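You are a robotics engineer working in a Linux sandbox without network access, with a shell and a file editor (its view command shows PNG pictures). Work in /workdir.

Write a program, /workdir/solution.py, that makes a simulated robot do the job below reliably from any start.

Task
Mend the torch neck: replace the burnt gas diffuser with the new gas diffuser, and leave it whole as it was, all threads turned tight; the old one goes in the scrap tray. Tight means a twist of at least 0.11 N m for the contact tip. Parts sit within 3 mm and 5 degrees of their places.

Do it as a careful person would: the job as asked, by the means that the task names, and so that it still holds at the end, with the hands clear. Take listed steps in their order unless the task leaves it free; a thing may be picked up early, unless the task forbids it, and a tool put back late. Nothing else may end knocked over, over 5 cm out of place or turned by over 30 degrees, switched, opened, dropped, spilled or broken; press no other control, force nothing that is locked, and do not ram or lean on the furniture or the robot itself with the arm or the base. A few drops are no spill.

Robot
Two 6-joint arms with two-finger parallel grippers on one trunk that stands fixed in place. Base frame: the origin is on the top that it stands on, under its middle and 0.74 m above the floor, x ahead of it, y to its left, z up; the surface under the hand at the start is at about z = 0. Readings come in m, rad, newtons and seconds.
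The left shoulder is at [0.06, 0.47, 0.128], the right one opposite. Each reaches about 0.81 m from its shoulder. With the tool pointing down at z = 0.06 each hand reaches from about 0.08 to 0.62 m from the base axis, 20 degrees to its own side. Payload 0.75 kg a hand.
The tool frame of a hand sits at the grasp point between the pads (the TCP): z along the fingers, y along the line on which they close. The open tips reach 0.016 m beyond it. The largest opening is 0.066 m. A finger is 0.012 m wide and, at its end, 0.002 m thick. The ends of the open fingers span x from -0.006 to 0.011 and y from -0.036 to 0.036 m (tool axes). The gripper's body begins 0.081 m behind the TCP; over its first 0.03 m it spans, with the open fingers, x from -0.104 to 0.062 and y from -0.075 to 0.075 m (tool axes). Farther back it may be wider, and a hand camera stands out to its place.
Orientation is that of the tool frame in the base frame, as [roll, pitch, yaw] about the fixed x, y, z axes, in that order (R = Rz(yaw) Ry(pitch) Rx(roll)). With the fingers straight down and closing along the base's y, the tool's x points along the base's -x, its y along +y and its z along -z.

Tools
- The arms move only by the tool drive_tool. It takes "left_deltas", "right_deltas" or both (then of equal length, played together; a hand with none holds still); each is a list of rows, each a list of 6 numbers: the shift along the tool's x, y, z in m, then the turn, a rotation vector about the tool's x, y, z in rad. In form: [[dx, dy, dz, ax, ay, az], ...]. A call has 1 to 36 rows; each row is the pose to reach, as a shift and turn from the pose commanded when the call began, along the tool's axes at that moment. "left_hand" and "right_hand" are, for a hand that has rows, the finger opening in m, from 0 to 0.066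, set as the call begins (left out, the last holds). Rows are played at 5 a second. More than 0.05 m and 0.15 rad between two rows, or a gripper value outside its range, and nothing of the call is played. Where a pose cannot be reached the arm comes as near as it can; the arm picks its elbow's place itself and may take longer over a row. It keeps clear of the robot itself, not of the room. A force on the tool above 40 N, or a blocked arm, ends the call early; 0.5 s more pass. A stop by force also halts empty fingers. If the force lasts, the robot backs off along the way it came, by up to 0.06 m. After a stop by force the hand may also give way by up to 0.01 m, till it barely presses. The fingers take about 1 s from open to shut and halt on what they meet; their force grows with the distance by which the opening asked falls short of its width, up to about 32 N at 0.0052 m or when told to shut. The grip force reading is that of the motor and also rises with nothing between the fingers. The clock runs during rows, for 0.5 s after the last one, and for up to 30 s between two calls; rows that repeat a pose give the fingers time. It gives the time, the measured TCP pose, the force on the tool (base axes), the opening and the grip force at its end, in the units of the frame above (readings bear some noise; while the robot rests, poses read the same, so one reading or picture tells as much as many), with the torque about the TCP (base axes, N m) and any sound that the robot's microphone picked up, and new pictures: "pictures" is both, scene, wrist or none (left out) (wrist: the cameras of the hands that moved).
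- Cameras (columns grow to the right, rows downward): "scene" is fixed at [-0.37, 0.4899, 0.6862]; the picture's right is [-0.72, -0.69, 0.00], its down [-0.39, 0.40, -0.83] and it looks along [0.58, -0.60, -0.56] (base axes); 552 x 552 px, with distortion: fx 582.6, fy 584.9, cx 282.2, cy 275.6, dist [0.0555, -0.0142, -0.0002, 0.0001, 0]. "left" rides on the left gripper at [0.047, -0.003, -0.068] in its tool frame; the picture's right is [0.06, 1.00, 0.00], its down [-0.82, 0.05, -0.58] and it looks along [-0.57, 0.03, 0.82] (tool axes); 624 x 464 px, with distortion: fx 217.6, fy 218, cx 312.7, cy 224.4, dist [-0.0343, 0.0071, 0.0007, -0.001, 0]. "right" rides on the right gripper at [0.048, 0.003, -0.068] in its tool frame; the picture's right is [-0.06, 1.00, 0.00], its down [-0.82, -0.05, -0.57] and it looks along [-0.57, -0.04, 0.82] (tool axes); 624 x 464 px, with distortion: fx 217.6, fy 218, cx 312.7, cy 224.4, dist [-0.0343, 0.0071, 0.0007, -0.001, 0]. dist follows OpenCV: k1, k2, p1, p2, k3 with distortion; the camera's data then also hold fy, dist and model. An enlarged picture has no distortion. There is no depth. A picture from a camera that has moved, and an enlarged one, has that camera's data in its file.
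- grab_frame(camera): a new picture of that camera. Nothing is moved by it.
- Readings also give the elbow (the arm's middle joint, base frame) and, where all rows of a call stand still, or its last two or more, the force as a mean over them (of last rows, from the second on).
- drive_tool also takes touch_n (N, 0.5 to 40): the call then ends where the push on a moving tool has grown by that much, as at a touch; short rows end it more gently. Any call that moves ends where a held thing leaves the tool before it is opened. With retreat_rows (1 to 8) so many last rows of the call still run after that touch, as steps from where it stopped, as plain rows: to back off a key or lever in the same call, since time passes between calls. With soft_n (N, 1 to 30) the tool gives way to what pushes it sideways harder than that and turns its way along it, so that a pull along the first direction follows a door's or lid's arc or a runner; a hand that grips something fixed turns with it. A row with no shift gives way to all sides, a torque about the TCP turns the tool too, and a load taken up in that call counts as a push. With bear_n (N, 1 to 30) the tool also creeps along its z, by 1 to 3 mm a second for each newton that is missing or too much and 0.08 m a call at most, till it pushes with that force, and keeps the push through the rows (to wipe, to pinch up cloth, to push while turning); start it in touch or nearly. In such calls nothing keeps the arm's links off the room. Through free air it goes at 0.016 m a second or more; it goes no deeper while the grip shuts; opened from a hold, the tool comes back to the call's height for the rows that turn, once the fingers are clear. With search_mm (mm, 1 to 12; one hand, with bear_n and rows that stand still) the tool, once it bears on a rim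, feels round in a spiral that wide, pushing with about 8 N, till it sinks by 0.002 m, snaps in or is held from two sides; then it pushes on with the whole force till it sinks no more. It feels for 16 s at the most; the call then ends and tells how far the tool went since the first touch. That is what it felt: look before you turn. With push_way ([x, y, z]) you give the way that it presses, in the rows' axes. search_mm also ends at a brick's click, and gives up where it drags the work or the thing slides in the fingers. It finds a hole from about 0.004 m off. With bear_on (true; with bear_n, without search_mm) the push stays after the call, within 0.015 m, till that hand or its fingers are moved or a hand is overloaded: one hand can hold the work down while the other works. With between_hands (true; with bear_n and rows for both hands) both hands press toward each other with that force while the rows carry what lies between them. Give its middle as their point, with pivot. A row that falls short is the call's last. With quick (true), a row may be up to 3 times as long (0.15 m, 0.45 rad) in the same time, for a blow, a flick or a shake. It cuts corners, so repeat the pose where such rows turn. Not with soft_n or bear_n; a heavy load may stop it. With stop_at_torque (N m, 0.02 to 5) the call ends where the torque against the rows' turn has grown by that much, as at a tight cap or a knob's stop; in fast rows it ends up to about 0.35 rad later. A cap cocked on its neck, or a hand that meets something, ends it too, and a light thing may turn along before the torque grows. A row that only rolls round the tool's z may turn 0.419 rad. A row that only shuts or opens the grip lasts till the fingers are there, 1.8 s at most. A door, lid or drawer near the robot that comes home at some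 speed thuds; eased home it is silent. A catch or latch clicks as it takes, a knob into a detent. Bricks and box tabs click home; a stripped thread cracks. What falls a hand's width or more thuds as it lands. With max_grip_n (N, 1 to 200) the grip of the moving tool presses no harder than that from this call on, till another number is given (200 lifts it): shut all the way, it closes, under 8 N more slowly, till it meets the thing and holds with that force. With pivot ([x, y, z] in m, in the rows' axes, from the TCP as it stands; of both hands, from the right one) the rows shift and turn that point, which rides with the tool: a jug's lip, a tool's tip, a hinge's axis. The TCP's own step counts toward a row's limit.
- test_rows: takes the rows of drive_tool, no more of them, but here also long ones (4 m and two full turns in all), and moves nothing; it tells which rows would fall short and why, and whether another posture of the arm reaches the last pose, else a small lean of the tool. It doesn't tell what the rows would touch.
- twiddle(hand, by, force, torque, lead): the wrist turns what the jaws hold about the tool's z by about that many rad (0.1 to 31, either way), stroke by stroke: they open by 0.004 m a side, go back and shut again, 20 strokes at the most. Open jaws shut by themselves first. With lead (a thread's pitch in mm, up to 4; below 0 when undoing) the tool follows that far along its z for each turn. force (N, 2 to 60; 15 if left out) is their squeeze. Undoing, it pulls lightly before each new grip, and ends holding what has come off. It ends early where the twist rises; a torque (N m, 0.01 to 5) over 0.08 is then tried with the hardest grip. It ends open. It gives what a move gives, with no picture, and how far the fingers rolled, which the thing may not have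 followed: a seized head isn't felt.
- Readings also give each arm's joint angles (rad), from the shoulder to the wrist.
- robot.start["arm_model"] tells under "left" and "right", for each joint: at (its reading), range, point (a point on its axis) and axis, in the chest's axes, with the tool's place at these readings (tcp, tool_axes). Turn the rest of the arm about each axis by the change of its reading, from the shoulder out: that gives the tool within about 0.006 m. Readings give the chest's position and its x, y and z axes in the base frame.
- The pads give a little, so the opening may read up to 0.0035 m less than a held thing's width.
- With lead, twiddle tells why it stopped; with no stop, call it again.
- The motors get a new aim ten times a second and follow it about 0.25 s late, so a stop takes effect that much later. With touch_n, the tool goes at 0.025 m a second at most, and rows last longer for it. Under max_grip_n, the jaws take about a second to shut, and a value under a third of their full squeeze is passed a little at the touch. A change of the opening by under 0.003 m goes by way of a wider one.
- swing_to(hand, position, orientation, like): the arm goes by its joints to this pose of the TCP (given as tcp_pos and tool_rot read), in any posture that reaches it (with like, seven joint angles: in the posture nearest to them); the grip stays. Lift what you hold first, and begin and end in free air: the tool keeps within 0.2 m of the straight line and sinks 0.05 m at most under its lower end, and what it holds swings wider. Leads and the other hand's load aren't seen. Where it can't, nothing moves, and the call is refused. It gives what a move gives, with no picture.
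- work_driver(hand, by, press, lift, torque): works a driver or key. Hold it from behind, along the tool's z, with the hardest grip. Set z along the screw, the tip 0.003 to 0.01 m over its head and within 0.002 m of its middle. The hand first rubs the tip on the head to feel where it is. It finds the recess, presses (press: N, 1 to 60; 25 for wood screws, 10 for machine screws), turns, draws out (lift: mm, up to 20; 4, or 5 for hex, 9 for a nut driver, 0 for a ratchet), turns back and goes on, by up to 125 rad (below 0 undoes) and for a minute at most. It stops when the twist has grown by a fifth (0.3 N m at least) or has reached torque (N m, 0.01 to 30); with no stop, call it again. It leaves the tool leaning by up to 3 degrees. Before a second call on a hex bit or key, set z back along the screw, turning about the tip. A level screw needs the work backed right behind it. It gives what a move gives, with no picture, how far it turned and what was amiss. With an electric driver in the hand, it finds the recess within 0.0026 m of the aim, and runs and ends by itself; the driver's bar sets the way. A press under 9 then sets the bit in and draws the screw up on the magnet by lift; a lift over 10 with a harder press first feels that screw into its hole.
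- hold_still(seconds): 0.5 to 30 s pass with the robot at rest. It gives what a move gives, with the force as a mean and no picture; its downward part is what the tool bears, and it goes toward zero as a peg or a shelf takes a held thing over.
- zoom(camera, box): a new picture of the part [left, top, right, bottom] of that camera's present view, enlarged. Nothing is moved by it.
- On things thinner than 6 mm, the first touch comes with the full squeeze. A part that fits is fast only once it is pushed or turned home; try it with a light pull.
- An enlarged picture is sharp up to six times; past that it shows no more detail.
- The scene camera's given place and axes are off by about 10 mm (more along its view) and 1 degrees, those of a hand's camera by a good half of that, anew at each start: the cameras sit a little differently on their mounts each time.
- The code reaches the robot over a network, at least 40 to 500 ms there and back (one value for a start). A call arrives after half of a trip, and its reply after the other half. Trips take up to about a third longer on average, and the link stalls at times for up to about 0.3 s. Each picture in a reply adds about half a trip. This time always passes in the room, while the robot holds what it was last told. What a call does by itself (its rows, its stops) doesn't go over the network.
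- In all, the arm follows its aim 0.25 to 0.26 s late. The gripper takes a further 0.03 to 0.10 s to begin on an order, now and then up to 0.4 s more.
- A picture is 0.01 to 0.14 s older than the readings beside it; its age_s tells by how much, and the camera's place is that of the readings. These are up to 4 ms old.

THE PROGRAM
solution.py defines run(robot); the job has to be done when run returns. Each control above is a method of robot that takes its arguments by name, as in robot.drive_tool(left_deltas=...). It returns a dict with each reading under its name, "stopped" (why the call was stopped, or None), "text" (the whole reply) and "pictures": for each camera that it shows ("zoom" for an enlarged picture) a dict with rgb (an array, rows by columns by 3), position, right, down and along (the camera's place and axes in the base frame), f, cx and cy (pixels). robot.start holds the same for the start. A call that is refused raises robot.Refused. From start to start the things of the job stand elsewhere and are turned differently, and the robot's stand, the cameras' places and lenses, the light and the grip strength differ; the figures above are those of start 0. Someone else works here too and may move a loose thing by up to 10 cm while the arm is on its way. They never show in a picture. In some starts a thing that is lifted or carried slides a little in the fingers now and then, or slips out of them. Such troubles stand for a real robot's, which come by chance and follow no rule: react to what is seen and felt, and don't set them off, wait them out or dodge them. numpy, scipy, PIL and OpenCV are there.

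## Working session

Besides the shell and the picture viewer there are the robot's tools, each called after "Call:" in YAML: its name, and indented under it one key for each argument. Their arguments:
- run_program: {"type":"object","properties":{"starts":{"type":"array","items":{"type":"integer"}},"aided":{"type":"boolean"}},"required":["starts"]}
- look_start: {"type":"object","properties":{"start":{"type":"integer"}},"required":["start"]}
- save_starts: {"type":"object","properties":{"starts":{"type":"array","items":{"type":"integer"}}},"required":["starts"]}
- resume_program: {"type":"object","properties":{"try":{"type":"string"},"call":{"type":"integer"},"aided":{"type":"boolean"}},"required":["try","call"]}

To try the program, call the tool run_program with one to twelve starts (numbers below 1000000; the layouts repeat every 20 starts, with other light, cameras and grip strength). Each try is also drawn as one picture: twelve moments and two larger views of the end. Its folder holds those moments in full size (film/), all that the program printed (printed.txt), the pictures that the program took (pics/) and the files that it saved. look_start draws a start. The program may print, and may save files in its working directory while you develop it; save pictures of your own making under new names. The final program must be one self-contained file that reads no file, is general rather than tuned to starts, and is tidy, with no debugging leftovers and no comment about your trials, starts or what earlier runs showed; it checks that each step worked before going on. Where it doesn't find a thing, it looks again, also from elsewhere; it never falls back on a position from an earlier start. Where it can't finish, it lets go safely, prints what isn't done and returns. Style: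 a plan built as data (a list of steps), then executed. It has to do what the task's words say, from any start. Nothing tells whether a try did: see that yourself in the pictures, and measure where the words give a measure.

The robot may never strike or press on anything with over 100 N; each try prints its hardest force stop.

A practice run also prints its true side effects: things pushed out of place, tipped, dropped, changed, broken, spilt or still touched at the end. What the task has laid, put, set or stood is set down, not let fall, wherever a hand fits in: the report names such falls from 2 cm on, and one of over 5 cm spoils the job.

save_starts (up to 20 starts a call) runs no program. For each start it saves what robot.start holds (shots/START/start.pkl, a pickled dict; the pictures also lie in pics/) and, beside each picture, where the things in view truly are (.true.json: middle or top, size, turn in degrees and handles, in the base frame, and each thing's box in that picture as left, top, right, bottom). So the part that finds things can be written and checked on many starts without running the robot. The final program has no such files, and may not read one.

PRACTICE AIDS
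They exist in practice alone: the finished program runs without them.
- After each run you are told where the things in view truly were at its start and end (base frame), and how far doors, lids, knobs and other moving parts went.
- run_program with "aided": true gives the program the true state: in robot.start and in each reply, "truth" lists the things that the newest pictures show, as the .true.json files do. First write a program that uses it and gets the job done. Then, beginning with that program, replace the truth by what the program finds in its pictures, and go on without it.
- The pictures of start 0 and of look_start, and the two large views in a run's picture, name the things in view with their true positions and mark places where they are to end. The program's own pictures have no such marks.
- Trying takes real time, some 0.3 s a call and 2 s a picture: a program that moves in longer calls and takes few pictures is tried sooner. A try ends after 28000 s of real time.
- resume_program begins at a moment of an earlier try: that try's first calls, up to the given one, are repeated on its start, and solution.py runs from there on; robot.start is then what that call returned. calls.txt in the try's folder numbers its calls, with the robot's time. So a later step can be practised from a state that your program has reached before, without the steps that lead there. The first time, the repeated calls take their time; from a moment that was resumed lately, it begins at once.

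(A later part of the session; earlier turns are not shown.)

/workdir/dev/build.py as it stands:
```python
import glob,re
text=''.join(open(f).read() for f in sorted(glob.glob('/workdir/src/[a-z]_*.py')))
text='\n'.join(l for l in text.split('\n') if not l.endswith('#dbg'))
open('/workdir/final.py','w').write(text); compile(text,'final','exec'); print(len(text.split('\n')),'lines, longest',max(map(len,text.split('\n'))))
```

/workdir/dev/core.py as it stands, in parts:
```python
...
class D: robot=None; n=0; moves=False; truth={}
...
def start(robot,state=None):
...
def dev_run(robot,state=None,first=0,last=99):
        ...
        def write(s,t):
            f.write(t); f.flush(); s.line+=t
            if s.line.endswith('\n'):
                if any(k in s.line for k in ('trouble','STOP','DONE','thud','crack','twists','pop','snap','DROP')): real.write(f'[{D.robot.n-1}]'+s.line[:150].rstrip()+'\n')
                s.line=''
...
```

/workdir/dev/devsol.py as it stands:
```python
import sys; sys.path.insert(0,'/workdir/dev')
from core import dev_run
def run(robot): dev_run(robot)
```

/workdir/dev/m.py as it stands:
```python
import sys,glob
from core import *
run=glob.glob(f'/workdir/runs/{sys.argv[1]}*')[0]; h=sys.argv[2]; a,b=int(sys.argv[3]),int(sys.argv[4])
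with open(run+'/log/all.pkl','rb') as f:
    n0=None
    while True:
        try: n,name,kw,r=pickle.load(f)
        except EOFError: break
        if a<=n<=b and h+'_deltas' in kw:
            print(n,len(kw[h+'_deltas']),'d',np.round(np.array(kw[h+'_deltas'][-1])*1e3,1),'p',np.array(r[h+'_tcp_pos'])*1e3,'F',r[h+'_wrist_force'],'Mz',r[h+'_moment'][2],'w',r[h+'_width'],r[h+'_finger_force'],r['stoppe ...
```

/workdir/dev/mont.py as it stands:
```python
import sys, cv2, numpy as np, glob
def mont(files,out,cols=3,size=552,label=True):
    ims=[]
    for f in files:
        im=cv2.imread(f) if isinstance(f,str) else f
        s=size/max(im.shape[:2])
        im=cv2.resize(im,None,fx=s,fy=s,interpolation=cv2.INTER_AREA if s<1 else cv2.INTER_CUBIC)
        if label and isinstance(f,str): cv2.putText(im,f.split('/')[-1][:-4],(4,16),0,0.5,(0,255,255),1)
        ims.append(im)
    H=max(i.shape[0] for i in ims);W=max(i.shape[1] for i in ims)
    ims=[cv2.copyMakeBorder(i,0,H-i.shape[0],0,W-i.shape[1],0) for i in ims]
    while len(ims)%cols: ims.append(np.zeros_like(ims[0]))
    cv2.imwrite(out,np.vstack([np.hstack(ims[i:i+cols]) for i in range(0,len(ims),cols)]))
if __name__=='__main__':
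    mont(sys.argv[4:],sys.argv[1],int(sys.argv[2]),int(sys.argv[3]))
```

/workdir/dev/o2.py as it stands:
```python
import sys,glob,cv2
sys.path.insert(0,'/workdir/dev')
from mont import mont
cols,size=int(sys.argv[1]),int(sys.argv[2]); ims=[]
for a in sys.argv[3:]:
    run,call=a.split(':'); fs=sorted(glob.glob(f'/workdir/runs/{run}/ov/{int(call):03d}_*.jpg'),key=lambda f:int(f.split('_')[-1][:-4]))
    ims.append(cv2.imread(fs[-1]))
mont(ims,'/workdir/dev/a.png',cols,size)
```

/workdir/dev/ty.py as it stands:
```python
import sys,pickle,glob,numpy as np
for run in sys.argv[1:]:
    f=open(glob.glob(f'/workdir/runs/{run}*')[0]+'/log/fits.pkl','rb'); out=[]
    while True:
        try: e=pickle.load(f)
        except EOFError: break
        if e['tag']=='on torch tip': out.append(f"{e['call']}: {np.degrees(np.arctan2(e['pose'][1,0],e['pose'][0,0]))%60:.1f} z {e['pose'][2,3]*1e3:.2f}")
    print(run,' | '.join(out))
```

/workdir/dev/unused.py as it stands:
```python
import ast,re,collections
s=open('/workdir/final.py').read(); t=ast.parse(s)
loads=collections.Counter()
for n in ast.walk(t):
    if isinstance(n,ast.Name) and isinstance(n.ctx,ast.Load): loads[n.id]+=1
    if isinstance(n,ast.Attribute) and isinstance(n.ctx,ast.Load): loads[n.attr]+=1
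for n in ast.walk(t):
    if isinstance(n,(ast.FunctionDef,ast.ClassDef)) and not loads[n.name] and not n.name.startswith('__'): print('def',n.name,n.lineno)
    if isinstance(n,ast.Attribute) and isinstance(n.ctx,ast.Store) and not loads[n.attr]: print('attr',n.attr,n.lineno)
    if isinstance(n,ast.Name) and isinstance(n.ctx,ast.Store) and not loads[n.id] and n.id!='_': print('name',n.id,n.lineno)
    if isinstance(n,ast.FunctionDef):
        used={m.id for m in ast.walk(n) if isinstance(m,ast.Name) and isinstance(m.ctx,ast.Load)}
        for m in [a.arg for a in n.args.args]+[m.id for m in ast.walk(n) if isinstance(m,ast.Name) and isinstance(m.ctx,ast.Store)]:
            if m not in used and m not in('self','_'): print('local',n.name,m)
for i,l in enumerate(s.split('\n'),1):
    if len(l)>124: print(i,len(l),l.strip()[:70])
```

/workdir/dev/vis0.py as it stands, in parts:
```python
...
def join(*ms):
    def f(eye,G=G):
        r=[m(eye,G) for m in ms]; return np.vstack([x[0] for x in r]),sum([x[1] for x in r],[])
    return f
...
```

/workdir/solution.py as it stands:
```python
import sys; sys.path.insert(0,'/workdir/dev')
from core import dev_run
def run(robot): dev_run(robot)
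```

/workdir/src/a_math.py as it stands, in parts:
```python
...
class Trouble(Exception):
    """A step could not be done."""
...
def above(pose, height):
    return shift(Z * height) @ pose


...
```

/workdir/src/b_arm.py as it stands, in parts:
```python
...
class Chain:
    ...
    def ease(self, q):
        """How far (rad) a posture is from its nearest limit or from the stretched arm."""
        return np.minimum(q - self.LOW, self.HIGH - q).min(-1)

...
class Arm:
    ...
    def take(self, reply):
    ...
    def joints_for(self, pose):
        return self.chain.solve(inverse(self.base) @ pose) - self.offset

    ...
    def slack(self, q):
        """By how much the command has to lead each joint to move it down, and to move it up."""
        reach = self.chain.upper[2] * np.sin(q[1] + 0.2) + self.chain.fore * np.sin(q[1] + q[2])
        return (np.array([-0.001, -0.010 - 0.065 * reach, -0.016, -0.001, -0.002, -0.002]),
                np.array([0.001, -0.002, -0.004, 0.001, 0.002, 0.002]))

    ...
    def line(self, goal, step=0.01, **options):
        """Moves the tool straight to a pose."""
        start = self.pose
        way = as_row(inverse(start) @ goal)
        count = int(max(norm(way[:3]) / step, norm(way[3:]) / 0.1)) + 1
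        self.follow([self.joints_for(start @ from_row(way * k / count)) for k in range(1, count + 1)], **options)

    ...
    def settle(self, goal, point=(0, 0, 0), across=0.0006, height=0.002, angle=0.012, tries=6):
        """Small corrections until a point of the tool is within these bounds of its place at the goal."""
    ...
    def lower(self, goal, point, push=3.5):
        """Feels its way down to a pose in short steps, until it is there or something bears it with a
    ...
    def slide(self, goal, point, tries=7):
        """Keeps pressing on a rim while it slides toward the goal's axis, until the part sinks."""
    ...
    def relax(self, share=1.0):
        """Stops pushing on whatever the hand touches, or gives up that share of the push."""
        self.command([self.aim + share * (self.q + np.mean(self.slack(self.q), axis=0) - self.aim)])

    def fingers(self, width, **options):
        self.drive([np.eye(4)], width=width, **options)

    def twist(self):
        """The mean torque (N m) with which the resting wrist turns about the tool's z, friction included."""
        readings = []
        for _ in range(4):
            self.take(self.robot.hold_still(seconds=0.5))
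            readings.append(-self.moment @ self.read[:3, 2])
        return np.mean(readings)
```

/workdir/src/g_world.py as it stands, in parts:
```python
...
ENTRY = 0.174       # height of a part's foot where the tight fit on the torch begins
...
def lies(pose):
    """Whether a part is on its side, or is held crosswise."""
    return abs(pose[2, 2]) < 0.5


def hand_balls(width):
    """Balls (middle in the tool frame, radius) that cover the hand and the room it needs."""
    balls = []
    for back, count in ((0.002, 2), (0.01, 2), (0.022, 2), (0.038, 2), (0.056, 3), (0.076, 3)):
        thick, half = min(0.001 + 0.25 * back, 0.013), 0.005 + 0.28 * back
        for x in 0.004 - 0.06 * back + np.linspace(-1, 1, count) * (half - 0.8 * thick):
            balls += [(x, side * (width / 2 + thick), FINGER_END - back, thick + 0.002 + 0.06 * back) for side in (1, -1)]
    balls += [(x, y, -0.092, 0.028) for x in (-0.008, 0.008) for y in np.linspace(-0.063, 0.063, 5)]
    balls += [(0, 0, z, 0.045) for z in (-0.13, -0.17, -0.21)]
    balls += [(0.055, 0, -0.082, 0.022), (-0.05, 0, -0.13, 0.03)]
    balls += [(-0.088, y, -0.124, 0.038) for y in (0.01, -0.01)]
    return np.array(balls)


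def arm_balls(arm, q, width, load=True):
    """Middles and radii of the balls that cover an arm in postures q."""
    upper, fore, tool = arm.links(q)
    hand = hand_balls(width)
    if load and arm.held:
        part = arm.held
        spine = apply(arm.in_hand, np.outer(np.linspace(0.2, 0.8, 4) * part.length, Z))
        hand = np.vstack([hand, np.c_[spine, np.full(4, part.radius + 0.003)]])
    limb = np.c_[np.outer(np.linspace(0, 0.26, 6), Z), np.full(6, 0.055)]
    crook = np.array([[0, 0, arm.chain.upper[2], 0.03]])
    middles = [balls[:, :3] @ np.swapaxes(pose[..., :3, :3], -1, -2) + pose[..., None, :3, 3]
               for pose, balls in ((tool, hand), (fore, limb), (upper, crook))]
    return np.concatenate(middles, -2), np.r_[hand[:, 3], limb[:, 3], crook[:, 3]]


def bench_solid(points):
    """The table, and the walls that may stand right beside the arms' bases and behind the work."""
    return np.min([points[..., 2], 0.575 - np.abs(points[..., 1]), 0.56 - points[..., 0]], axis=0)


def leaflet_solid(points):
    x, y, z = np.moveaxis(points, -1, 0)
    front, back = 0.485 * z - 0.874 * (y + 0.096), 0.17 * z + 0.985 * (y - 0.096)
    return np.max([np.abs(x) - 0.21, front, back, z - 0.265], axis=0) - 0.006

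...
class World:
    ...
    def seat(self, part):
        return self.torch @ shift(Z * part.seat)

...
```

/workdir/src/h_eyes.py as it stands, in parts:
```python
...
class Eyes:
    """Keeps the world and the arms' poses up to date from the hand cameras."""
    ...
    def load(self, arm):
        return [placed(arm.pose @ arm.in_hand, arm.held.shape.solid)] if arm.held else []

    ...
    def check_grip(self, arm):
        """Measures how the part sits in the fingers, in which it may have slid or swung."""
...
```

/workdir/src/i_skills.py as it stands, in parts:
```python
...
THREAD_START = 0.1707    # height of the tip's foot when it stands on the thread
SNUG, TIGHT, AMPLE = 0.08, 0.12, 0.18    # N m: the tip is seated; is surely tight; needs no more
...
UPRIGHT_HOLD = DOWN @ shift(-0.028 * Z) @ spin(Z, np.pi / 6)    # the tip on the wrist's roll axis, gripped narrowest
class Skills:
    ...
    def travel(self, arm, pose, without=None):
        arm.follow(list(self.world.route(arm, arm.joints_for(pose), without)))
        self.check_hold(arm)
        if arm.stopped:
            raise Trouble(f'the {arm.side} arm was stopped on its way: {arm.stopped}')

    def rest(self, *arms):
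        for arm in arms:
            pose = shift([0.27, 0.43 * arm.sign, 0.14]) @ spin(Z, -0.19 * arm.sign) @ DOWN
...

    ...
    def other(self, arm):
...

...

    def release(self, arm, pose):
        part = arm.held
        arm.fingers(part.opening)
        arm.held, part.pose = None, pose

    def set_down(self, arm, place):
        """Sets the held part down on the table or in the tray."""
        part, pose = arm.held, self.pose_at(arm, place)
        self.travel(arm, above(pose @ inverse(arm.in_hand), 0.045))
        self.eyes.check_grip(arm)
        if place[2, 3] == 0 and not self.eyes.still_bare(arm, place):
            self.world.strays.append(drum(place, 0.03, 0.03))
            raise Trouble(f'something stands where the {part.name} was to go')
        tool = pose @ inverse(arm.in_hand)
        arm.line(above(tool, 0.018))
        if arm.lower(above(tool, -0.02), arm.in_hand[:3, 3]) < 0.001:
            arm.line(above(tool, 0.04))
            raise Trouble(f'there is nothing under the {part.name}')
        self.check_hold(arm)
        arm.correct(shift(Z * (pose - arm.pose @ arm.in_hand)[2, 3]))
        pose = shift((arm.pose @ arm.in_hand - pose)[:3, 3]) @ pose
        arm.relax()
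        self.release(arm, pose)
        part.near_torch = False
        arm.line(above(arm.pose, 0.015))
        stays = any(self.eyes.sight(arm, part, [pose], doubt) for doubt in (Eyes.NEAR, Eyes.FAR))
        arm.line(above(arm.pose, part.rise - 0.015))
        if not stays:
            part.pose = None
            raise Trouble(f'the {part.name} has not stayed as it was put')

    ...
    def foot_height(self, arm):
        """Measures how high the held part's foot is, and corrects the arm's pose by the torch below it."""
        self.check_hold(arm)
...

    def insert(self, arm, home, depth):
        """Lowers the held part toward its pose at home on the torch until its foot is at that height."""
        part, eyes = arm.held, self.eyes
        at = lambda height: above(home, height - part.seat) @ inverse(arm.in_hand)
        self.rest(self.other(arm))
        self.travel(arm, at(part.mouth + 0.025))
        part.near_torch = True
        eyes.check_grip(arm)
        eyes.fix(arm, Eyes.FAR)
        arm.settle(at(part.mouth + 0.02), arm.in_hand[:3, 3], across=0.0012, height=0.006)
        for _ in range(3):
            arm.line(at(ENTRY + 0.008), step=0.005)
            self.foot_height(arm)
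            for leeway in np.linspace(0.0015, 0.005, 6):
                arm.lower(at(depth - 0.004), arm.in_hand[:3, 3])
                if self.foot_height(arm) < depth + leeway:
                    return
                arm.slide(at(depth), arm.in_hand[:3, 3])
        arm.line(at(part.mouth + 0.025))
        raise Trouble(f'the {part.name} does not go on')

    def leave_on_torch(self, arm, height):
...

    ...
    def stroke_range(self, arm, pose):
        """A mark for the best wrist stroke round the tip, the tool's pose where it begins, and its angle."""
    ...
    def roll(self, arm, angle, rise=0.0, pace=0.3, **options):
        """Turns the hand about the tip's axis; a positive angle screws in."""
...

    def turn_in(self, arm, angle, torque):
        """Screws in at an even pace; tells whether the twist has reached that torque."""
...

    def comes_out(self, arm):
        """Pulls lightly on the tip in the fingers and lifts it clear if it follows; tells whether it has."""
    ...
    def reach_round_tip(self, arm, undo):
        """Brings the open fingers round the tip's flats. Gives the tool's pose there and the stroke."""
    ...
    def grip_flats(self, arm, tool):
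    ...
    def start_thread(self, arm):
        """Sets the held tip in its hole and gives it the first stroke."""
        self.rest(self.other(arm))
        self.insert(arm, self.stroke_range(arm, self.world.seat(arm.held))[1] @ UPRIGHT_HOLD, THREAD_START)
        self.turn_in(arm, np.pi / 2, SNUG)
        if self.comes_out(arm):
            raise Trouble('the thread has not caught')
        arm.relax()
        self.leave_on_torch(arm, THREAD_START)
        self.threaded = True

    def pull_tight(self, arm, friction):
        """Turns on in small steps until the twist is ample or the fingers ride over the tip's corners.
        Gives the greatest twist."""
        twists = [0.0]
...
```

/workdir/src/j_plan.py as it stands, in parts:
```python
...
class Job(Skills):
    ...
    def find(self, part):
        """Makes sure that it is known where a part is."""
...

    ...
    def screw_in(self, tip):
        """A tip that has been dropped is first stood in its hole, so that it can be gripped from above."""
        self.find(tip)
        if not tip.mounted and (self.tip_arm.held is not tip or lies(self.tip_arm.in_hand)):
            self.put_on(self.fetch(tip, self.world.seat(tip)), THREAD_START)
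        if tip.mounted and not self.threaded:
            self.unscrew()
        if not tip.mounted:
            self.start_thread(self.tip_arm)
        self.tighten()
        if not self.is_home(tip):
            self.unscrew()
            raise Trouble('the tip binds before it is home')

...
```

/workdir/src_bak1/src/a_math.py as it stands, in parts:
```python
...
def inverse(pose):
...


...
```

```bash
cd /workdir; for s in 82 79; do echo "--- $s"; sed -n '/== 6/,/== 7/p' runs/065_start$s/dbg.txt | cut -c1-130 | head -48; done; echo --- 62; grep "^   all" runs/065_start62/dbg.txt; python dev/ty.py 065_start62 065_start82 065_start79; echo; sed -n '/== 1/,/== 2/p' runs/065_start75/dbg.txt | cut -c1-110 | head -20
```

```text
--- 82
== 6 screw the contact tip in tight (call 206, cpu 17)
  [211] grip r sup 0.71/97 x 0.2 -0.2 -10.6 -0.2 15.3 0.0
  [213] fix r sup 0.75/325 x 0.0 0.2 -0.4 0.1 0.1 -0.2
  [221] grip r sup 0.83/99 x 0.5 0.2 -0.3 0.0 2.0 -0.0
  [222] fix r sup 0.74/134 x 0.8 0.6 -0.4 -0.5 -0.3 0.2
   foot [-10.155 -21.046 177.536] [-0.8  0.3 -3.8]
  [224] grip r sup 0.85/98 x 0.2 0.4 0.9 -0.0 0.0 0.0
  [225] fix r sup 0.79/132 x -0.2 -0.2 0.3 -0.2 0.0 0.1
   foot [-12.802 -22.817 159.63 ] [ -7.  -11.9  -4.4]
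   turn 1.5707963267948966 0.08 None 0.0126
   pulled [-1.603 -2.415  7.705] 0.0126 [-0.6 -2.4 -8.7] None
  [229] grip r sup 0.80/99 x 0.7 -0.6 -0.7 0.1 -0.3 -0.2
  [230] fix r sup 0.83/100 x 1.1 -0.2 -0.5 -0.5 -0.3 -0.2
   foot [-12.219 -23.045 159.985] [ -7.9 -13.3  -6.3]
   heard thud
  [238] fix r sup 0.53/564 x 0.3 1.0 0.8 -0.2 -0.5 0.4
  [239] on torch tip r sup 0.22/118 x 0.1 -0.1 1.2 0.1 0.0 -0.2
  trouble: the tip is not to be seen on the torch
  [246] fix l sup 0.46/412 x -0.3 0.5 -0.6 0.3 -0.6 -0.3
  [248] fix l sup 0.47/470 x -0.4 0.2 -1.3 0.1 -0.6 -0.4
  [250] fix l sup 0.80/290 x -0.3 0.3 -1.5 0.2 -0.7 -0.2
  [251] on torch tip l sup 0.15/116 x 0.1 0.0 -0.1 0.0 -0.0 1.9
  [252] on torch tip l sup 0.10/121 x -0.1 -0.0 -0.1 0.0 -0.0 -1.3
  [255] fix l sup 0.81/349 x 7.3 -1.9 -0.5 0.1 0.9 0.1
  [257] sight tip l sup 0.92/123 x 0.4 0.6 -1.9 0.2 -0.1 27.2
  [264] sight tip r sup 0.90/122 x -2.8 -0.9 -1.6 -1.3 1.4 1.9
  [268] sight tip r sup 0.77/115 x -0.1 0.2 0.3 0.2 0.1 -0.1
  [274] grip r sup 0.70/95 x -0.2 -0.8 0.2 0.1 -0.1 0.0
  [276] grip r sup 0.80/96 x 0.5 0.3 -0.3 0.3 0.0 -0.1
  [278] fix r sup 0.75/215 x -0.8 4.7 -2.0 -0.8 -0.4 -0.7
  [282] grip r sup 0.80/96 x -0.3 -0.0 -0.0 -0.1 -0.1 0.0
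  [283] fix r sup 0.79/76 x 0.6 -0.1 -0.5 -0.0 -0.1 0.0
   foot [ -0.85    0.017 183.942] [1.5 0.9 6.3]
  [291] grip r sup 0.76/95 x -0.3 -0.0 0.2 0.0 -0.3 0.0
  [292] fix r sup 0.86/51 x 0.1 -0.2 -0.2 -0.0 0.0 0.0
   foot [ -0.054   0.364 170.759] [ 6.1  0.6 12.1]
  [296] fix r sup 0.82/159 x -0.6 0.2 -0.3 0.1 0.2 0.1
  [297] on torch tip r sup 0.91/117 x -0.1 0.1 -0.0 0.0 0.0 -0.2
  [302] fix r sup 0.73/538 x 0.3 2.4 0.1 -0.2 -1.8 -0.1
  [303] on torch tip r sup 0.82/118 x 0.1 0.1 -0.3 0.0 -0.0 0.2
  [305] fix r sup 0.84/269 x 0.4 -0.9 -0.4 0.3 0.2 -0.1
  [307] fix r sup 0.84/270 x -0.3 0.3 0.1 0.0 0.1 -0.0
   turn 4.1887902047863905 0.08 None 0.0126
   turned 4.180358035730867 tip at 0.16958135630288967
   turn 4.1887902047863905 0.08 None 0.0126
   turned 4.182309469769273 tip at 0.1687493122708224
   turn 4.1887902047863905 0.08 None 0.0126
   turned 4.182161551249769 tip at 0.16791729766620958
--- 79
== 6 screw the contact tip in tight (call 218, cpu 16)
  [223] grip r sup 0.79/94 x -0.1 -0.7 -0.3 0.2 -0.2 -0.1
  [225] fix r sup 0.73/406 x -0.0 -0.0 -0.9 -0.1 0.0 0.0
  [230] grip r sup 0.84/95 x 0.1 0.2 -0.1 -0.1 0.2 -0.1
  [231] fix r sup 0.67/128 x 0.1 -0.2 1.1 0.0 -0.1 0.1
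   foot [ -0.238  -0.623 183.881] [17.5 23.6  9.1]
   STOP right stopped in row 2 (right hand): the force on the tool passed its limit at 40 N (the reading
  [238] grip r sup 0.84/90 x 0.2 0.7 1.0 0.1 0.1 -0.1
  [239] fix r sup 0.74/109 x 0.1 0.1 -0.9 0.1 0.1 -0.2
   foot [ -0.286  -0.236 171.628] [-12.7 -15.4 -17.3]
   turn 1.5707963267948966 0.08 None 0.0126
   pulled [-1.263 -1.5    2.287] 0.0126 [-15.  -21.4 -11.2] None
  [243] grip r sup 0.83/87 x 0.7 0.1 -1.2 -0.1 0.1 -0.1
  [244] fix r sup 0.72/129 x 2.1 0.8 -1.1 -0.1 -0.5 0.1
   foot [  0.497  -0.685 183.528] [-16.2 -21.5 -10.7]
  trouble: the thread has not caught
  [247] grip r sup 0.81/88 x -1.0 -0.7 0.5 0.1 -0.5 -0.1
  [249] fix r sup 0.73/422 x 0.8 -1.9 1.3 -0.6 0.1 0.1
  [253] grip r sup 0.81/95 x 0.0 -0.1 -0.1 -0.1 0.3 -0.0
  [254] fix r sup 0.71/131 x 0.3 -0.4 0.4 0.0 -0.1 0.1
   foot [ -0.458   1.111 182.157] [18.4 23.1  9. ]
  [262] grip r sup 0.79/88 x 0.1 0.1 -0.2 0.2 0.3 -0.1
  [263] fix r sup 0.71/109 x 0.0 -0.3 -0.3 0.1 0.1 -0.1
   foot [ -0.218   0.275 170.697] [19.9 27.4 10.3]
   turn 1.5707963267948966 0.08 None 0.0126
   pulled [0.07  0.269 0.192] 0.0126 [-14.5 -18.   -5.4] None
  [272] fix r sup 0.75/542 x 2.8 1.4 0.0 -0.1 -0.3 -0.1
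  [273] on torch tip r sup 0.86/120 x 0.2 -0.0 -0.1 -0.0 -0.0 0.6
  [275] fix r sup 0.83/253 x 1.2 -2.0 0.1 -0.4 0.1 -0.0
  [277] fix r sup 0.83/267 x 0.5 -0.3 0.2 0.0 0.0 0.1
   turn 4.1887902047863905 0.08 None 0.0126
   turned 4.186194921910882 tip at 0.16977705655375178
   turn 4.1887902047863905 0.08 None 0.0126
   turned 4.179386968251024 tip at 0.16894559393488803
   turn 4.1887902047863905 0.08 None 0.0126
   turned 4.1800885325235555 tip at 0.16811399174424693
   turn 4.1887902047863905 0.08 None 0.0126
   turned 4.186032944764858 tip at 0.16728120695036586
   turn 4.1887902047863905 0.08 None 0.0126
   turned 4.182494411186127 tip at 0.16644912612537274
   turn 4.1887902047863905 0.08 stopped in row 26 (right hand): the torque grew by the amount asked; the commanded pose is now the
  [331] fix r sup 0.81/262 x 1.9 -0.8 -0.4 -0.5 -0.2 0.1
  [332] on torch tip r sup 0.77/116 x -0.1 -0.1 -0.1 -0.0 -0.0 0.7
   turned 2.9078703611466974 tip at 0.1658186991114597
   twists 0.25 5 32.4
   all [0.    0.091 0.156 0.176 0.245] friction 0.015
  [359] fix r sup 0.74/262 x 2.4 -1.4 0.1 -0.6 -0.1 -0.1
  [360] on torch tip r sup 0.91/105 x 0.2 0.1 -0.2 -0.0 -0.1 4.8
--- 62
   all [0.    0.062 0.064 0.051 0.076 0.057 0.079 0.063 0.09  0.089 0.091 0.084 0.125 0.077] friction 0.017
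   all [0.   0.23] friction 0.017
065_start62 64: 57.0 z 165.72 | 237: 27.2 z 170.46 | 297: 48.5 z 165.66 | 372: 13.9 z 165.34 | 387: 13.8 z 165.11
065_start82 66: 57.0 z 165.91 | 239: 26.1 z 171.89 | 251: 59.0 z 165.89 | 252: 55.8 z 173.86 | 297: 11.5 z 170.70 | 303: 11.6 z 170.41 | 370: 0.6 z 165.30 | 418: 52.6 z 165.13
065_start79 72: 2.1 z 165.88 | 273: 32.5 z 170.61 | 332: 48.3 z 165.82 | 360: 42.5 z 165.61

== 1 take the shroud off and stand it aside (call 29, cpu 6)
  [34] fix l sup 0.89/207 x 13.3 -2.2 -19.1 -0.6 -2.4 0.6
  [38] fix l sup 0.84/167 x 0.9 -2.2 -1.6 -0.0 0.9 0.0
   heard pop
  [45] grip l sup 0.85/131 x 1.7 -0.0 -12.3 0.1 -0.2 -0.0
  [47] grip l sup 0.84/131 x -0.1 0.0 -0.0 -0.0 -0.0 0.0
   STOP left stopped in row 17 (left hand): the held thing left the tool; the commanded pose is now the
  trouble: the shroud has slipped out of the fingers
  [58] fix l sup 0.20/249 x 2.9 -7.0 1.1 -0.9 0.8 1.0
  [60] fix l sup 0.20/396 x -4.7 -1.4 4.7 -0.2 -1.7 0.2
  [62] fix l sup 0.82/284 x -1.2 -0.5 1.8 1.0 -0.6 0.9
  [63] on torch shroud l sup 0.05/150 x -0.1 -0.3 1.9 0.1 -0.0 0.0
  [64] on torch shroud l sup 0.10/183 x -0.1 -0.2 0.2 0.0 -0.0 -0.0
  [65] aslant l sup 0.23/176 x 4.2 5.8 -6.5 -3.5 0.1 -0.0
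  [68] fix l sup 0.86/484 x -1.4 -1.3 -2.2 -0.1 -0.2 -0.5
  [70] sight shroud l sup 0.24/151 x -2.2 -4.0 1.3 1.3 0.1 11.7
  [76] fix r sup 0.79/554 x 0.8 0.6 -1.8 -0.0 0.1 0.0
  [83] fix l sup 0.92/159 x 1.4 -0.5 -3.5 0.5 0.4 0.1
  [85] sight shroud l sup 0.87/140 x 5.1 2.2 -2.1 0.2 -0.8 24.1
== 2 get the new diffuser within reach (call 85, cpu 18)
```

```bash
cd /workdir && python dev/m.py 065_start82 right 206 231 | cut -c1-150; cat > dev/jq.py <<'E'
import sys,glob,pickle,numpy as np
run=glob.glob(f'/workdir/runs/{sys.argv[1]}*')[0]; h=sys.argv[2]; a,b=int(sys.argv[3]),int(sys.argv[4])
with open(run+'/log/all.pkl','rb') as f:
    while True:
        try: n,name,kw,r=pickle.load(f)
        except EOFError: break
        if a<=n<=b and h+'_deltas' in kw: print(n,r[h+'_joint angles'],r['text'][:0], [l[:160] for l in r['text'].split('\n') if 'reach' in l or 'short' in l])
E
python dev/jq.py 065_start82 right 206 226; python dev/o2.py 3 400 065_start82:211 065_start82:222 065_start82:225; sed -n '/== 3/,/== 4/p' runs/065_start82/dbg.txt | tail -6 | cut -c1-120
```

```text
209 36 d [ -149.3   201.2   -87.2   -23.    -12.5 -1908.4] p [ 371.8 -207.2  230.1] F [-11.1, -9.7, -8.4] Mz -0.03 w 0.0126 33.2  
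210 28 d [ -212.8   -29.3     4.1    18.3    -9.9 -1512.9] p [291.7  -6.2 224.4] F [-11.6, -24.7, -12.6] Mz -0.04 w 0.0126 33.0  
214 14 d [ -20.    27.     5.6  -26.5 -215.3  -57.9] p [286.5 -35.9 201.2] F [14.3, 27.4, 9.5] Mz -0.03 w 0.0126 33.0  
215 12 d [ -2.1  -2.    2.2   2.9 -32.1  34.9] p [283.5 -35.6 199.5] F [15.5, 28.4, 8.8] Mz 0.04 w 0.0126 32.4  
216 12 d [ -1.   -0.2   3.7  -2.1 -10.4  10.3] p [281.7 -36.7 196.5] F [15.7, 29.0, 10.3] Mz 0.01 w 0.0126 33.1  
217 12 d [ 1.3 -1.2  0.8 -3.  -2.4  5.9] p [283.4 -34.7 196. ] F [16.1, 27.4, 9.0] Mz 0.08 w 0.0126 33.5  
218 12 d [-4.5  2.6  1.2  3.   6.7 -8.2] p [279.6 -39.3 195.9] F [15.5, 27.7, 10.2] Mz 0.02 w 0.0126 33.3  
219 11 d [ 4.9 -4.7 -9.1  9.6  5.1  2.7] p [283.3 -31.2 202.9] F [15.4, 25.5, 8.0] Mz 0.04 w 0.0126 33.1  
220 11 d [  0.2  -5.4 -11.5  35.6  26.    7. ] p [284.  -26.5 216.4] F [-0.8, 0.3, -3.8] Mz 0.0 w 0.0126 33.6  
223 4 d [  7.8  -0.1  30.1 -31.6 -83.4  12.4] p [282.7 -26.4 197. ] F [-7.0, -11.9, -4.4] Mz -0.07 w 0.0126 33.0  
226 35 d [  -6.6    6.     2.4  468.     0.6 1499.4] p [282.  -34.5 185.6] F [11.6, 17.5, 3.8] Mz 0.07 w 0.0126 32.8  
227 2 d [ -3.    0.6 -11.8  -2.2   0.9  -7.5] p [280.4 -36.9 193.3] F [-0.6, -2.4, -8.7] Mz -0.1 w 0.0126 33.1  
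228 2 d [  2.4  -2.   12.5 -29.4  18.7   8.8] p [281.  -36.6 198.1] F [-7.9, -13.3, -6.3] Mz -0.04 w 0.0126 33.3  
231 2 d [ 2.   2.4 -7.   5.7 -1.6 -2. ] p [280.3 -38.5 198. ] F [2.3, 5.0, 1.8] Mz -0.02 w 0.0126 32.7  
209 [0.709, 0.161, 0.0, 1.358, -0.016, 1.616, -1.384]  []
210 [1.11, 0.668, 0.0, 0.571, -0.005, 1.89, -2.499]  []
214 [1.054, 0.726, 0.0, 0.564, 0.096, 2.065, -2.573]  []
215 [1.052, 0.747, 0.0, 0.538, 0.12, 2.093, -2.534]  []
216 [1.052, 0.745, 0.0, 0.553, 0.127, 2.093, -2.524]  []
217 [1.052, 0.771, 0.0, 0.506, 0.126, 2.115, -2.51]  []
218 [1.054, 0.71, 0.0, 0.62, 0.124, 2.058, -2.525]  []
219 [1.054, 0.801, 0.0, 0.426, 0.136, 2.152, -2.508]  []
220 [1.054, 0.841, 0.0, 0.291, 0.152, 2.201, -2.484]  []
223 [1.049, 0.855, 0.0, 0.346, 0.173, 2.187, -2.471]  []
226 [1.004, 0.361, 0.0, 1.239, 0.237, 1.417, -1.056]  []
  [70] fix r sup 0.83/231 x 0.3 -0.1 -0.1 -0.0 0.0 -0.0
   pulled [-0.043 -0.175  8.001] 0.0126 [-10.8 -23.8 -11.6] None
  [123] grip r sup 0.78/91 x -0.6 -0.9 1.0 0.3 -0.0 -0.1
  [124] fix r sup 0.67/138 x 1.6 -0.4 -0.5 -0.3 0.2 0.2
   foot [ -0.852   0.081 187.409] [ -7.6 -14.8  -7.3]
== 4 take the burnt diffuser off (call 125, cpu 12)
```

View /workdir/dev/a.png

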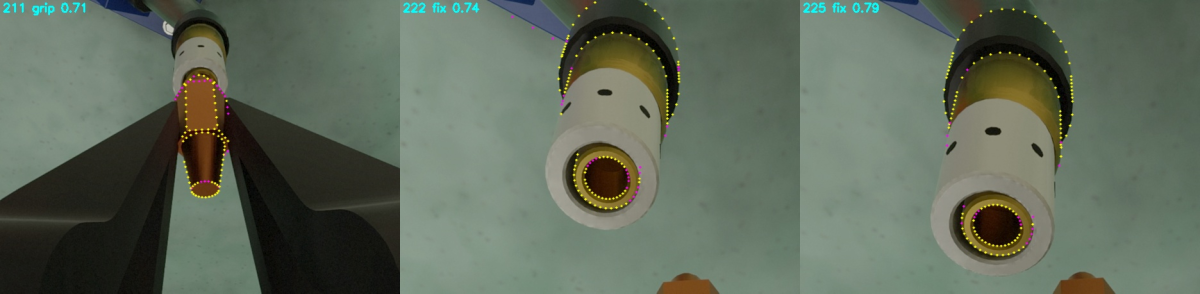

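```bash
cd /workdir && python - <<'E'
def sub(p,old,new):
    s=open(p).read(); assert s.count(old)==1,(p,old,s.count(old)); open(p,'w').write(s.replace(old,new))
p='src/i_skills.py'
sub(p,'''    def release(self, arm, pose):''','''    def carry(self, arm, pose, height):
        """Brings the held part to that height over a pose, and checks that the pose still suits the arm."""
        self.travel(arm, above(pose @ inverse(arm.in_hand), height))
        self.eyes.check_grip(arm)
        if arm.chain.ease(arm.joints_for(pose @ inverse(arm.in_hand))) < -0.03:
            raise Trouble(f'the {arm.held.name} has swung in the fingers')

    def release(self, arm, pose):''')
sub(p,'''        self.travel(arm, above(pose @ inverse(arm.in_hand), 0.045))
        self.eyes.check_grip(arm)
''','''        self.carry(arm, pose, 0.045)
''')
sub(p,'''        part, eyes = arm.held, self.eyes
        at = lambda height: above(home, height - part.seat) @ inverse(arm.in_hand)
        self.rest(self.other(arm))
        self.travel(arm, at(part.mouth + 0.025))
        part.near_torch = True
        eyes.check_grip(arm)
        eyes.fix(arm, Eyes.FAR)
        arm.settle(at(part.mouth + 0.02), arm.in_hand[:3, 3], across=0.0012, height=0.006)
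        for _ in range(3):
            arm.line(at(ENTRY + 0.008), step=0.005)
            self.foot_height(arm)
            for leeway in np.linspace(0.0015, 0.005, 6):
                arm.lower(at(depth - 0.004), arm.in_hand[:3, 3])
                if self.foot_height(arm) < depth + leeway:
                    return
                arm.slide(at(depth), arm.in_hand[:3, 3])
''','''        part = arm.held
        at = lambda height: above(home, height - part.seat) @ inverse(arm.in_hand)
        astray = lambda: norm((arm.pose @ arm.in_hand - home)[:2, 3])
        self.rest(self.other(arm))
        part.near_torch = True
        self.carry(arm, home, part.mouth - part.seat + 0.025)
        self.eyes.fix(arm, Eyes.FAR)
        arm.settle(at(part.mouth + 0.02), arm.in_hand[:3, 3], across=0.0012, height=0.006)
        for _ in range(3):
            arm.line(at(ENTRY + 0.008), step=0.005)
            self.foot_height(arm)
            for leeway in np.linspace(0.0015, 0.005, 6):
                if astray() > 0.008:
                    break
                arm.lower(at(depth - 0.004), arm.in_hand[:3, 3])
                if self.foot_height(arm) < depth + leeway and astray() < 0.004:
                    return
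                arm.slide(at(depth), arm.in_hand[:3, 3])
''')
sub(p,'''        """Sets the held tip in its hole and gives it the first stroke."""
        self.rest(self.other(arm))
        self.insert(arm, self.stroke_range(arm, self.world.seat(arm.held))[1] @ UPRIGHT_HOLD, THREAD_START)
        self.turn_in(arm, np.pi / 2, SNUG)
        if self.comes_out(arm):
            raise Trouble('the thread has not caught')
        arm.relax()
        self.leave_on_torch(arm, THREAD_START)
        self.threaded = True
''','''        """Sets the held tip in its hole and gives it the first stroke."""
        self.rest(self.other(arm))
        self.insert(arm, self.stroke_range(arm, self.world.seat(arm.held))[1] @ UPRIGHT_HOLD, THREAD_START)
        if is_upright(arm.in_hand):
            self.turn_in(arm, np.pi / 2, SNUG)
            if self.comes_out(arm):
                raise Trouble('the thread has not caught')
            self.threaded = True
        arm.relax()
        self.leave_on_torch(arm, THREAD_START)
        if not self.threaded:
            raise Trouble('the tip has swung in the fingers')
''')
sub('src/g_world.py','''def hand_balls(width):''','''def is_upright(in_hand):
    """Whether a part is held along the fingers."""
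    return in_hand[2, 2] < -0.993


def hand_balls(width):''')
sub('src/j_plan.py','''        """A tip that has been dropped is first stood in its hole, so that it can be gripped from above."""
        self.find(tip)
        if not tip.mounted and (self.tip_arm.held is not tip or lies(self.tip_arm.in_hand)):''','''        """A tip that has dropped or swung is first stood in its hole, so that it can be gripped from above."""
        self.find(tip)
        if not tip.mounted and not (self.tip_arm.held is tip and is_upright(self.tip_arm.in_hand)):''')
E
grep -h "foot \[" runs/06[5]_start*/dbg.txt runs/058*/dbg.txt | tr -d '[]' | awk '{r=sqrt($2*$2+$3*$3); if($4>179) a[int(r)]++; else b[int(r)]++} END{for(k in a) printf "hi %s:%s ",k,a[k]; print ""; for(k in b) printf "lo %s:%s ",k,b[k]; print ""}'
python dev/m.py 065_start62 right 368 388 | cut -c1-140; grep -n "== 7" runs/065_start62/dbg.txt runs/065_start77/dbg.txt
cat > dev/breakaway.py <<'E'
import sys; sys.path.insert(0,'/workdir/dev')
import core
from core import *
import builtins
RUN=open('/workdir/dev/tight_run.txt').read().strip()
def angle(job,arm):
    r=job.robot.grab_frame(camera=arm.side)
    return [x for x in r['truth'] if x['name']=='contact tip'][0]['yaw']
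def run(robot):
    job=core.start(robot,f'/workdir/runs/{RUN}/p7.pkl')
    core.print=lambda *a,**k: None
    tip=job.world.parts['tip']; arm=job.tip_arm
    tool,stroke=job.reach_round_tip(arm,undo=True)
    fr=0
    for a in (0.06,-0.06,0.06,-0.06):
        job.roll(arm,a); fr+=np.sign(a)*arm.twist()/4
    builtins.print('friction',round(fr,3),'tip',angle(job,arm))
    job.grip_flats(arm,tool); out=[f'grip {arm.twist():.2f}/{angle(job,arm):.0f}']
    for k in range(20):
        job.roll(arm,-0.03 if k<12 else -0.1); out.append(f'{-arm.twist()-fr:.2f}/{angle(job,arm):.0f}')
    builtins.print(' '.join(out)); arm.relax(); arm.fingers(tip.opening)
E
echo 065_start62 > dev/tight_run.txt; cp dev/breakaway.py solution.py
```

```text
hi 0:52 hi 1:34 hi 2:5 hi 3:1 
lo 0:72 lo 1:6 lo 2:4 lo 23:1 lo 26:2 
369 2 d [  0.2  -1.6 -14.7  41.6   7.6 -15.8] p [289.   -7.7 190.4] F [-4.3, -6.9, -9.2] Mz -0.01 w 0.0128 29.0  
370 1 d [0. 0. 0. 0. 0. 0.] p [289.2  -7.6 191.1] F [-3.8, -7.4, -7.5] Mz 0.0 w 0.0319 0.0  
373 1 d [  0.    0.    0.    0.    0.  -31.3] p [291.   -6.4 192.7] F [9.6, 19.7, 6.4] Mz -0.08 w 0.0319 0.0  
374 2 d [ -1.1  -2.4   7.5 -17.3  -7.3  -2.1] p [290.7  -5.7 194.4] F [-8.6, -19.9, -10.7] Mz -0.02 w 0.0319 0.1  
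375 2 d [-1.5  1.5 -0.4 -7.5 -6.3  0.7] p [288.8  -6.6 197.6] F [-10.2, -23.2, -11.2] Mz 0.02 w 0.0319 0.0  
376 2 d [ -0.3   1.2   5.3 -10.   -4.3   0.6] p [287.8  -6.6 196.4] F [-0.2, 0.1, 5.2] Mz -0.01 w 0.0319 0.1  
377 2 d [ 0.5  0.   1.  -0.6  0.   1.8] p [288.   -6.4 194.6] F [2.7, 6.9, 7.0] Mz -0.06 w 0.0319 0.1  
378 1 d [0. 0. 0. 0. 0. 0.] p [287.8  -7.3 194.2] F [-0.4, 2.4, 8.1] Mz -0.01 w 0.0128 29.1  
379 1 d [ 0.  0. -0. -0.  0. 50.] p [287.8  -7.2 194.2] F [-2.8, -5.7, 2.2] Mz 0.28 w 0.0128 28.9  
384 2 d [ -0.1   1.5 -12.5  22.7  -2.3 -15.4] p [287.8  -7.3 194.2] F [3.9, 7.4, 1.2] Mz 0.04 w 0.0128 28.8  
385 1 d [0. 0. 0. 0. 0. 0.] p [288.3  -7.1 194.2] F [9.2, 18.2, 7.8] Mz 0.06 w 0.0319 0.1  
388 7 d [  0.2  -2.2 -30.9 -14.   -2.6   1.9] p [287.5  -7.4 235. ] F [-11.7, -25.2, -12.9] Mz -0.05 w 0.0319 0.0  
runs/065_start62/dbg.txt:95:== 7 put the shroud on (call 388, cpu 25)
runs/065_start77/dbg.txt:92:== 7 put the shroud on (call 359, cpu 23)
```

Call:
resume_program:
  try: "065_start62"
  call: 388
  aided: true

```text
start 62: the program ran to its end; ended at 974 s after 163 calls; force stops 0; side effects: none; picture: runs/066_start62/film.png
truly, at the start (base frame, m): gas diffuser middle [0.118, -0.215, 0.012], turned 131.0 degrees; contact tip middle [0.29, -0.01, 0.187], turned -90.0 degrees; gas shroud middle [0.29, -0.01, 0.171], turned -90.0 degrees; scrap tray top [0.254, 0.243, 0.004], turned -106.0 degrees; scrap tray middle [0.254, 0.243, 0.015], turned -106.0 degrees; tip block middle [0.357, -0.241, 0.01], turned -83.0 degrees; clipboard middle [0.57, -0.45, 0.009], turned -86.0 degrees; leaflet middle [0.544, -0.068, 0.133], turned -88.0 degrees
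truly, at the end (base frame, m): gas diffuser middle [0.29, -0.011, 0.162], turned 141.0 degrees; contact tip middle [0.29, -0.01, 0.187], turned 121.0 degrees; gas shroud middle [0.211, -0.183, 0.039], turned -58.0 degrees; burnt gas diffuser middle [0.253, 0.245, 0.016], turned -46.0 degrees; scrap tray top [0.256, 0.241, 0.004], turned -106.0 degrees; scrap tray middle [0.256, 0.241, 0.015], turned -106.0 degrees; leaflet middle [0.544, -0.068, 0.133], turned -88.0 degrees; tip block middle [0.357, -0.241, 0.01], turned -83.0 degrees
friction 0.022 tip 107.0
grip -0.00/107 0.08/107 0.14/108 0.17/108 0.16/109 0.21/111 0.18/112 0.22/113 0.19/114 0.19/115 0.17/116 0.16/118 0.15/119 0.15/120 0.14/120 0.13/121 0.11/121 0.11/121 0.07/121 0.00/121 -0.08/121
```

```bash
cd /workdir; python dev/m.py 065_start62 right 290 368 | cut -c1-130 | awk '{print}' | sed 's/  */ /g'
```

```text
290 14 d [ 0. -0. 0. -0. 0. 2095.5] p [289.4 -8.9 196.6] F [6.4, 11.0, 2.3] Mz 0.02 w 0.0316 0.1 
291 2 d [ -1.1 -4.3 15.4 -22. -10.9 -6.7] p [288.2 -6.5 197.2] F [-9.3, -22.7, -10.3] Mz 0.03 w 0.0316 0.1 
292 1 d [0. 0. 0. 0. 0. 0.] p [288.5 -7.7 197.3] F [-1.8, -4.3, 4.2] Mz 0.04 w 0.0128 28.9 
293 35 d [ -0. -0. 0.8 0. -0. -2094.4] p [290.4 -7.7 196.7] F [-5.6, -12.5, -2.5] Mz -0.16 w 0.0128 28.2 stop
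294 2 d [ 0.7 -1. -10.2 -14. -13.8 0.4] p [290.4 -7.7 196.7] F [10.2, 22.1, 9.4] Mz 0.0 w 0.0128 29.2 
295 1 d [0. 0. 0. 0. 0. 0.] p [290.2 -7.7 197. ] F [-1.1, -1.3, -5.9] Mz -0.02 w 0.0316 0.1 
298 11 d [ -0. -0. 0. 0. -0. -3131.4] p [290.2 -8.2 199.8] F [7.6, 15.9, 5.8] Mz -0.04 w 0.0316 0.0 
299 2 d [ -0.7 -1.6 13.5 -22.9 -24.4 -9.5] p [289.5 -8. 198.6] F [-8.9, -18.5, -8.3] Mz 0.01 w 0.0316 0.0 
300 2 d [-1. 0.8 6.1 -6.4 -9.3 8.3] p [288.2 -7.9 196.8] F [1.9, 4.3, 7.9] Mz -0.01 w 0.0316 0.0 
301 2 d [ 0.6 0.4 1.5 -1.5 0.7 1.5] p [288.1 -8.2 194.4] F [-1.4, -0.3, 3.8] Mz -0.03 w 0.0316 0.1 
302 2 d [0.7 0.2 0.1 0.3 2. 1.3] p [289. -8.5 193.1] F [3.4, 6.5, 7.2] Mz -0.03 w 0.0316 0.2 
303 1 d [0. 0. 0. 0. 0. 0.] p [289.2 -7.8 190.4] F [7.7, 16.7, 13.9] Mz -0.06 w 0.0128 28.6 
304 1 d [ 0. 0. -0. -0. 0. 50.] p [289.1 -7.9 190.5] F [-8.3, -16.8, -3.2] Mz 0.22 w 0.0128 29.9 
309 1 d [ 0. 0. -0. -0. 0. 50.] p [289.2 -7.8 190.4] F [6.2, 14.0, 11.7] Mz 0.17 w 0.0128 28.6 
314 1 d [ 0. 0. -0. -0. 0. 50.] p [289.1 -7.8 190.4] F [-4.4, -8.4, 0.1] Mz 0.15 w 0.0128 28.8 
319 1 d [ 0. 0. -0. -0. 0. 50.] p [289.1 -7.8 190.4] F [9.1, 18.6, 16.6] Mz 0.18 w 0.0128 28.7 
324 1 d [ 0. 0. -0. -0. 0. 50.] p [289.1 -7.8 190.4] F [-4.4, -8.6, -0.3] Mz 0.22 w 0.0128 29.1 
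329 1 d [ 0. 0. -0. -0. 0. 50.] p [289.1 -7.8 190.4] F [-5.0, -7.4, 0.6] Mz 0.22 w 0.0128 29.4 
334 1 d [ 0. 0. -0. -0. 0. 50.] p [289.1 -7.8 190.4] F [-4.2, -7.4, 0.2] Mz 0.24 w 0.0128 28.9 
339 1 d [ 0. 0. -0. -0. 0. 50.] p [289.1 -7.7 190.4] F [9.0, 18.7, 16.0] Mz 0.27 w 0.0128 29.4 
344 1 d [ 0. 0. -0. -0. 0. 50.] p [289.1 -7.8 190.4] F [-3.9, -8.3, -0.3] Mz 0.29 w 0.0128 28.8 
349 1 d [ 0. 0. -0. -0. 0. 50.] p [289.1 -7.7 190.4] F [-4.7, -9.3, -0.2] Mz 0.29 w 0.0128 29.0 
354 1 d [ 0. 0. -0. -0. 0. 50.] p [289. -7.7 190.4] F [-3.9, -8.0, -0.4] Mz 0.3 w 0.0128 28.5 
359 1 d [ 0. 0. -0. -0. 0. 50.] p [289. -7.7 190.4] F [9.3, 17.8, 16.2] Mz 0.31 w 0.0128 29.5 
364 1 d [ 0. 0. -0. -0. 0. 50.] p [289. -7.7 190.4] F [-3.8, -8.2, -1.2] Mz 0.32 w 0.0128 28.9 
```

```bash
cd /workdir && cat > dev/mid.py <<'E'
import sys; sys.path.insert(0,'/workdir/dev')
import core
from core import *
def run(robot):
    old=core.start
    def start(rb,state):
        job=old(rb,state)
        for a in job.arms: a.take(robot.start); a.aim=a.q+np.mean(a.slack(a.q),axis=0)
        return job
    core.start=start
    core.dev_run(robot,'/workdir/runs/065_start82/p6.pkl',6,9)
E
cp dev/mid.py solution.py
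```

```text
(no output)
```

Call:
resume_program:
  try: "065_start82"
  call: 210

```text
start 82: the program ran to its end; ended at 760 s after 247 calls; force stops 0; side effects: none; picture: runs/067_start82/film.png
truly, at the start (base frame, m): gas diffuser middle [0.118, -0.215, 0.012], turned 131.0 degrees; contact tip middle [0.29, -0.01, 0.187], turned -90.0 degrees; gas shroud middle [0.29, -0.01, 0.171], turned -90.0 degrees; scrap tray top [0.254, 0.243, 0.004], turned -106.0 degrees; scrap tray middle [0.254, 0.243, 0.015], turned -106.0 degrees; tip block middle [0.357, -0.241, 0.01], turned -83.0 degrees; clipboard middle [0.57, -0.45, 0.009], turned -86.0 degrees; leaflet middle [0.544, -0.068, 0.133], turned -88.0 degrees
truly, at the end (base frame, m): gas diffuser middle [0.29, -0.009, 0.162], turned 157.0 degrees; contact tip middle [0.29, -0.01, 0.187], turned 129.0 degrees; gas shroud middle [0.29, -0.01, 0.171], turned -90.0 degrees; scrap tray middle [0.256, 0.242, 0.015], turned -106.0 degrees; tip block middle [0.357, -0.241, 0.01], turned -83.0 degrees; clipboard middle [0.57, -0.45, 0.009], turned -86.0 degrees
[208]  trouble: the tip has swung in the fingers
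[389]   twists 0.22 7 33.3
[444]   heard snap
[453]DONE 454 cpu 15
```

```bash
cd /workdir && python dev/build.py && python dev/unused.py && cp dev/devsol.py solution.py
```

```text
1815 lines, longest 124
```

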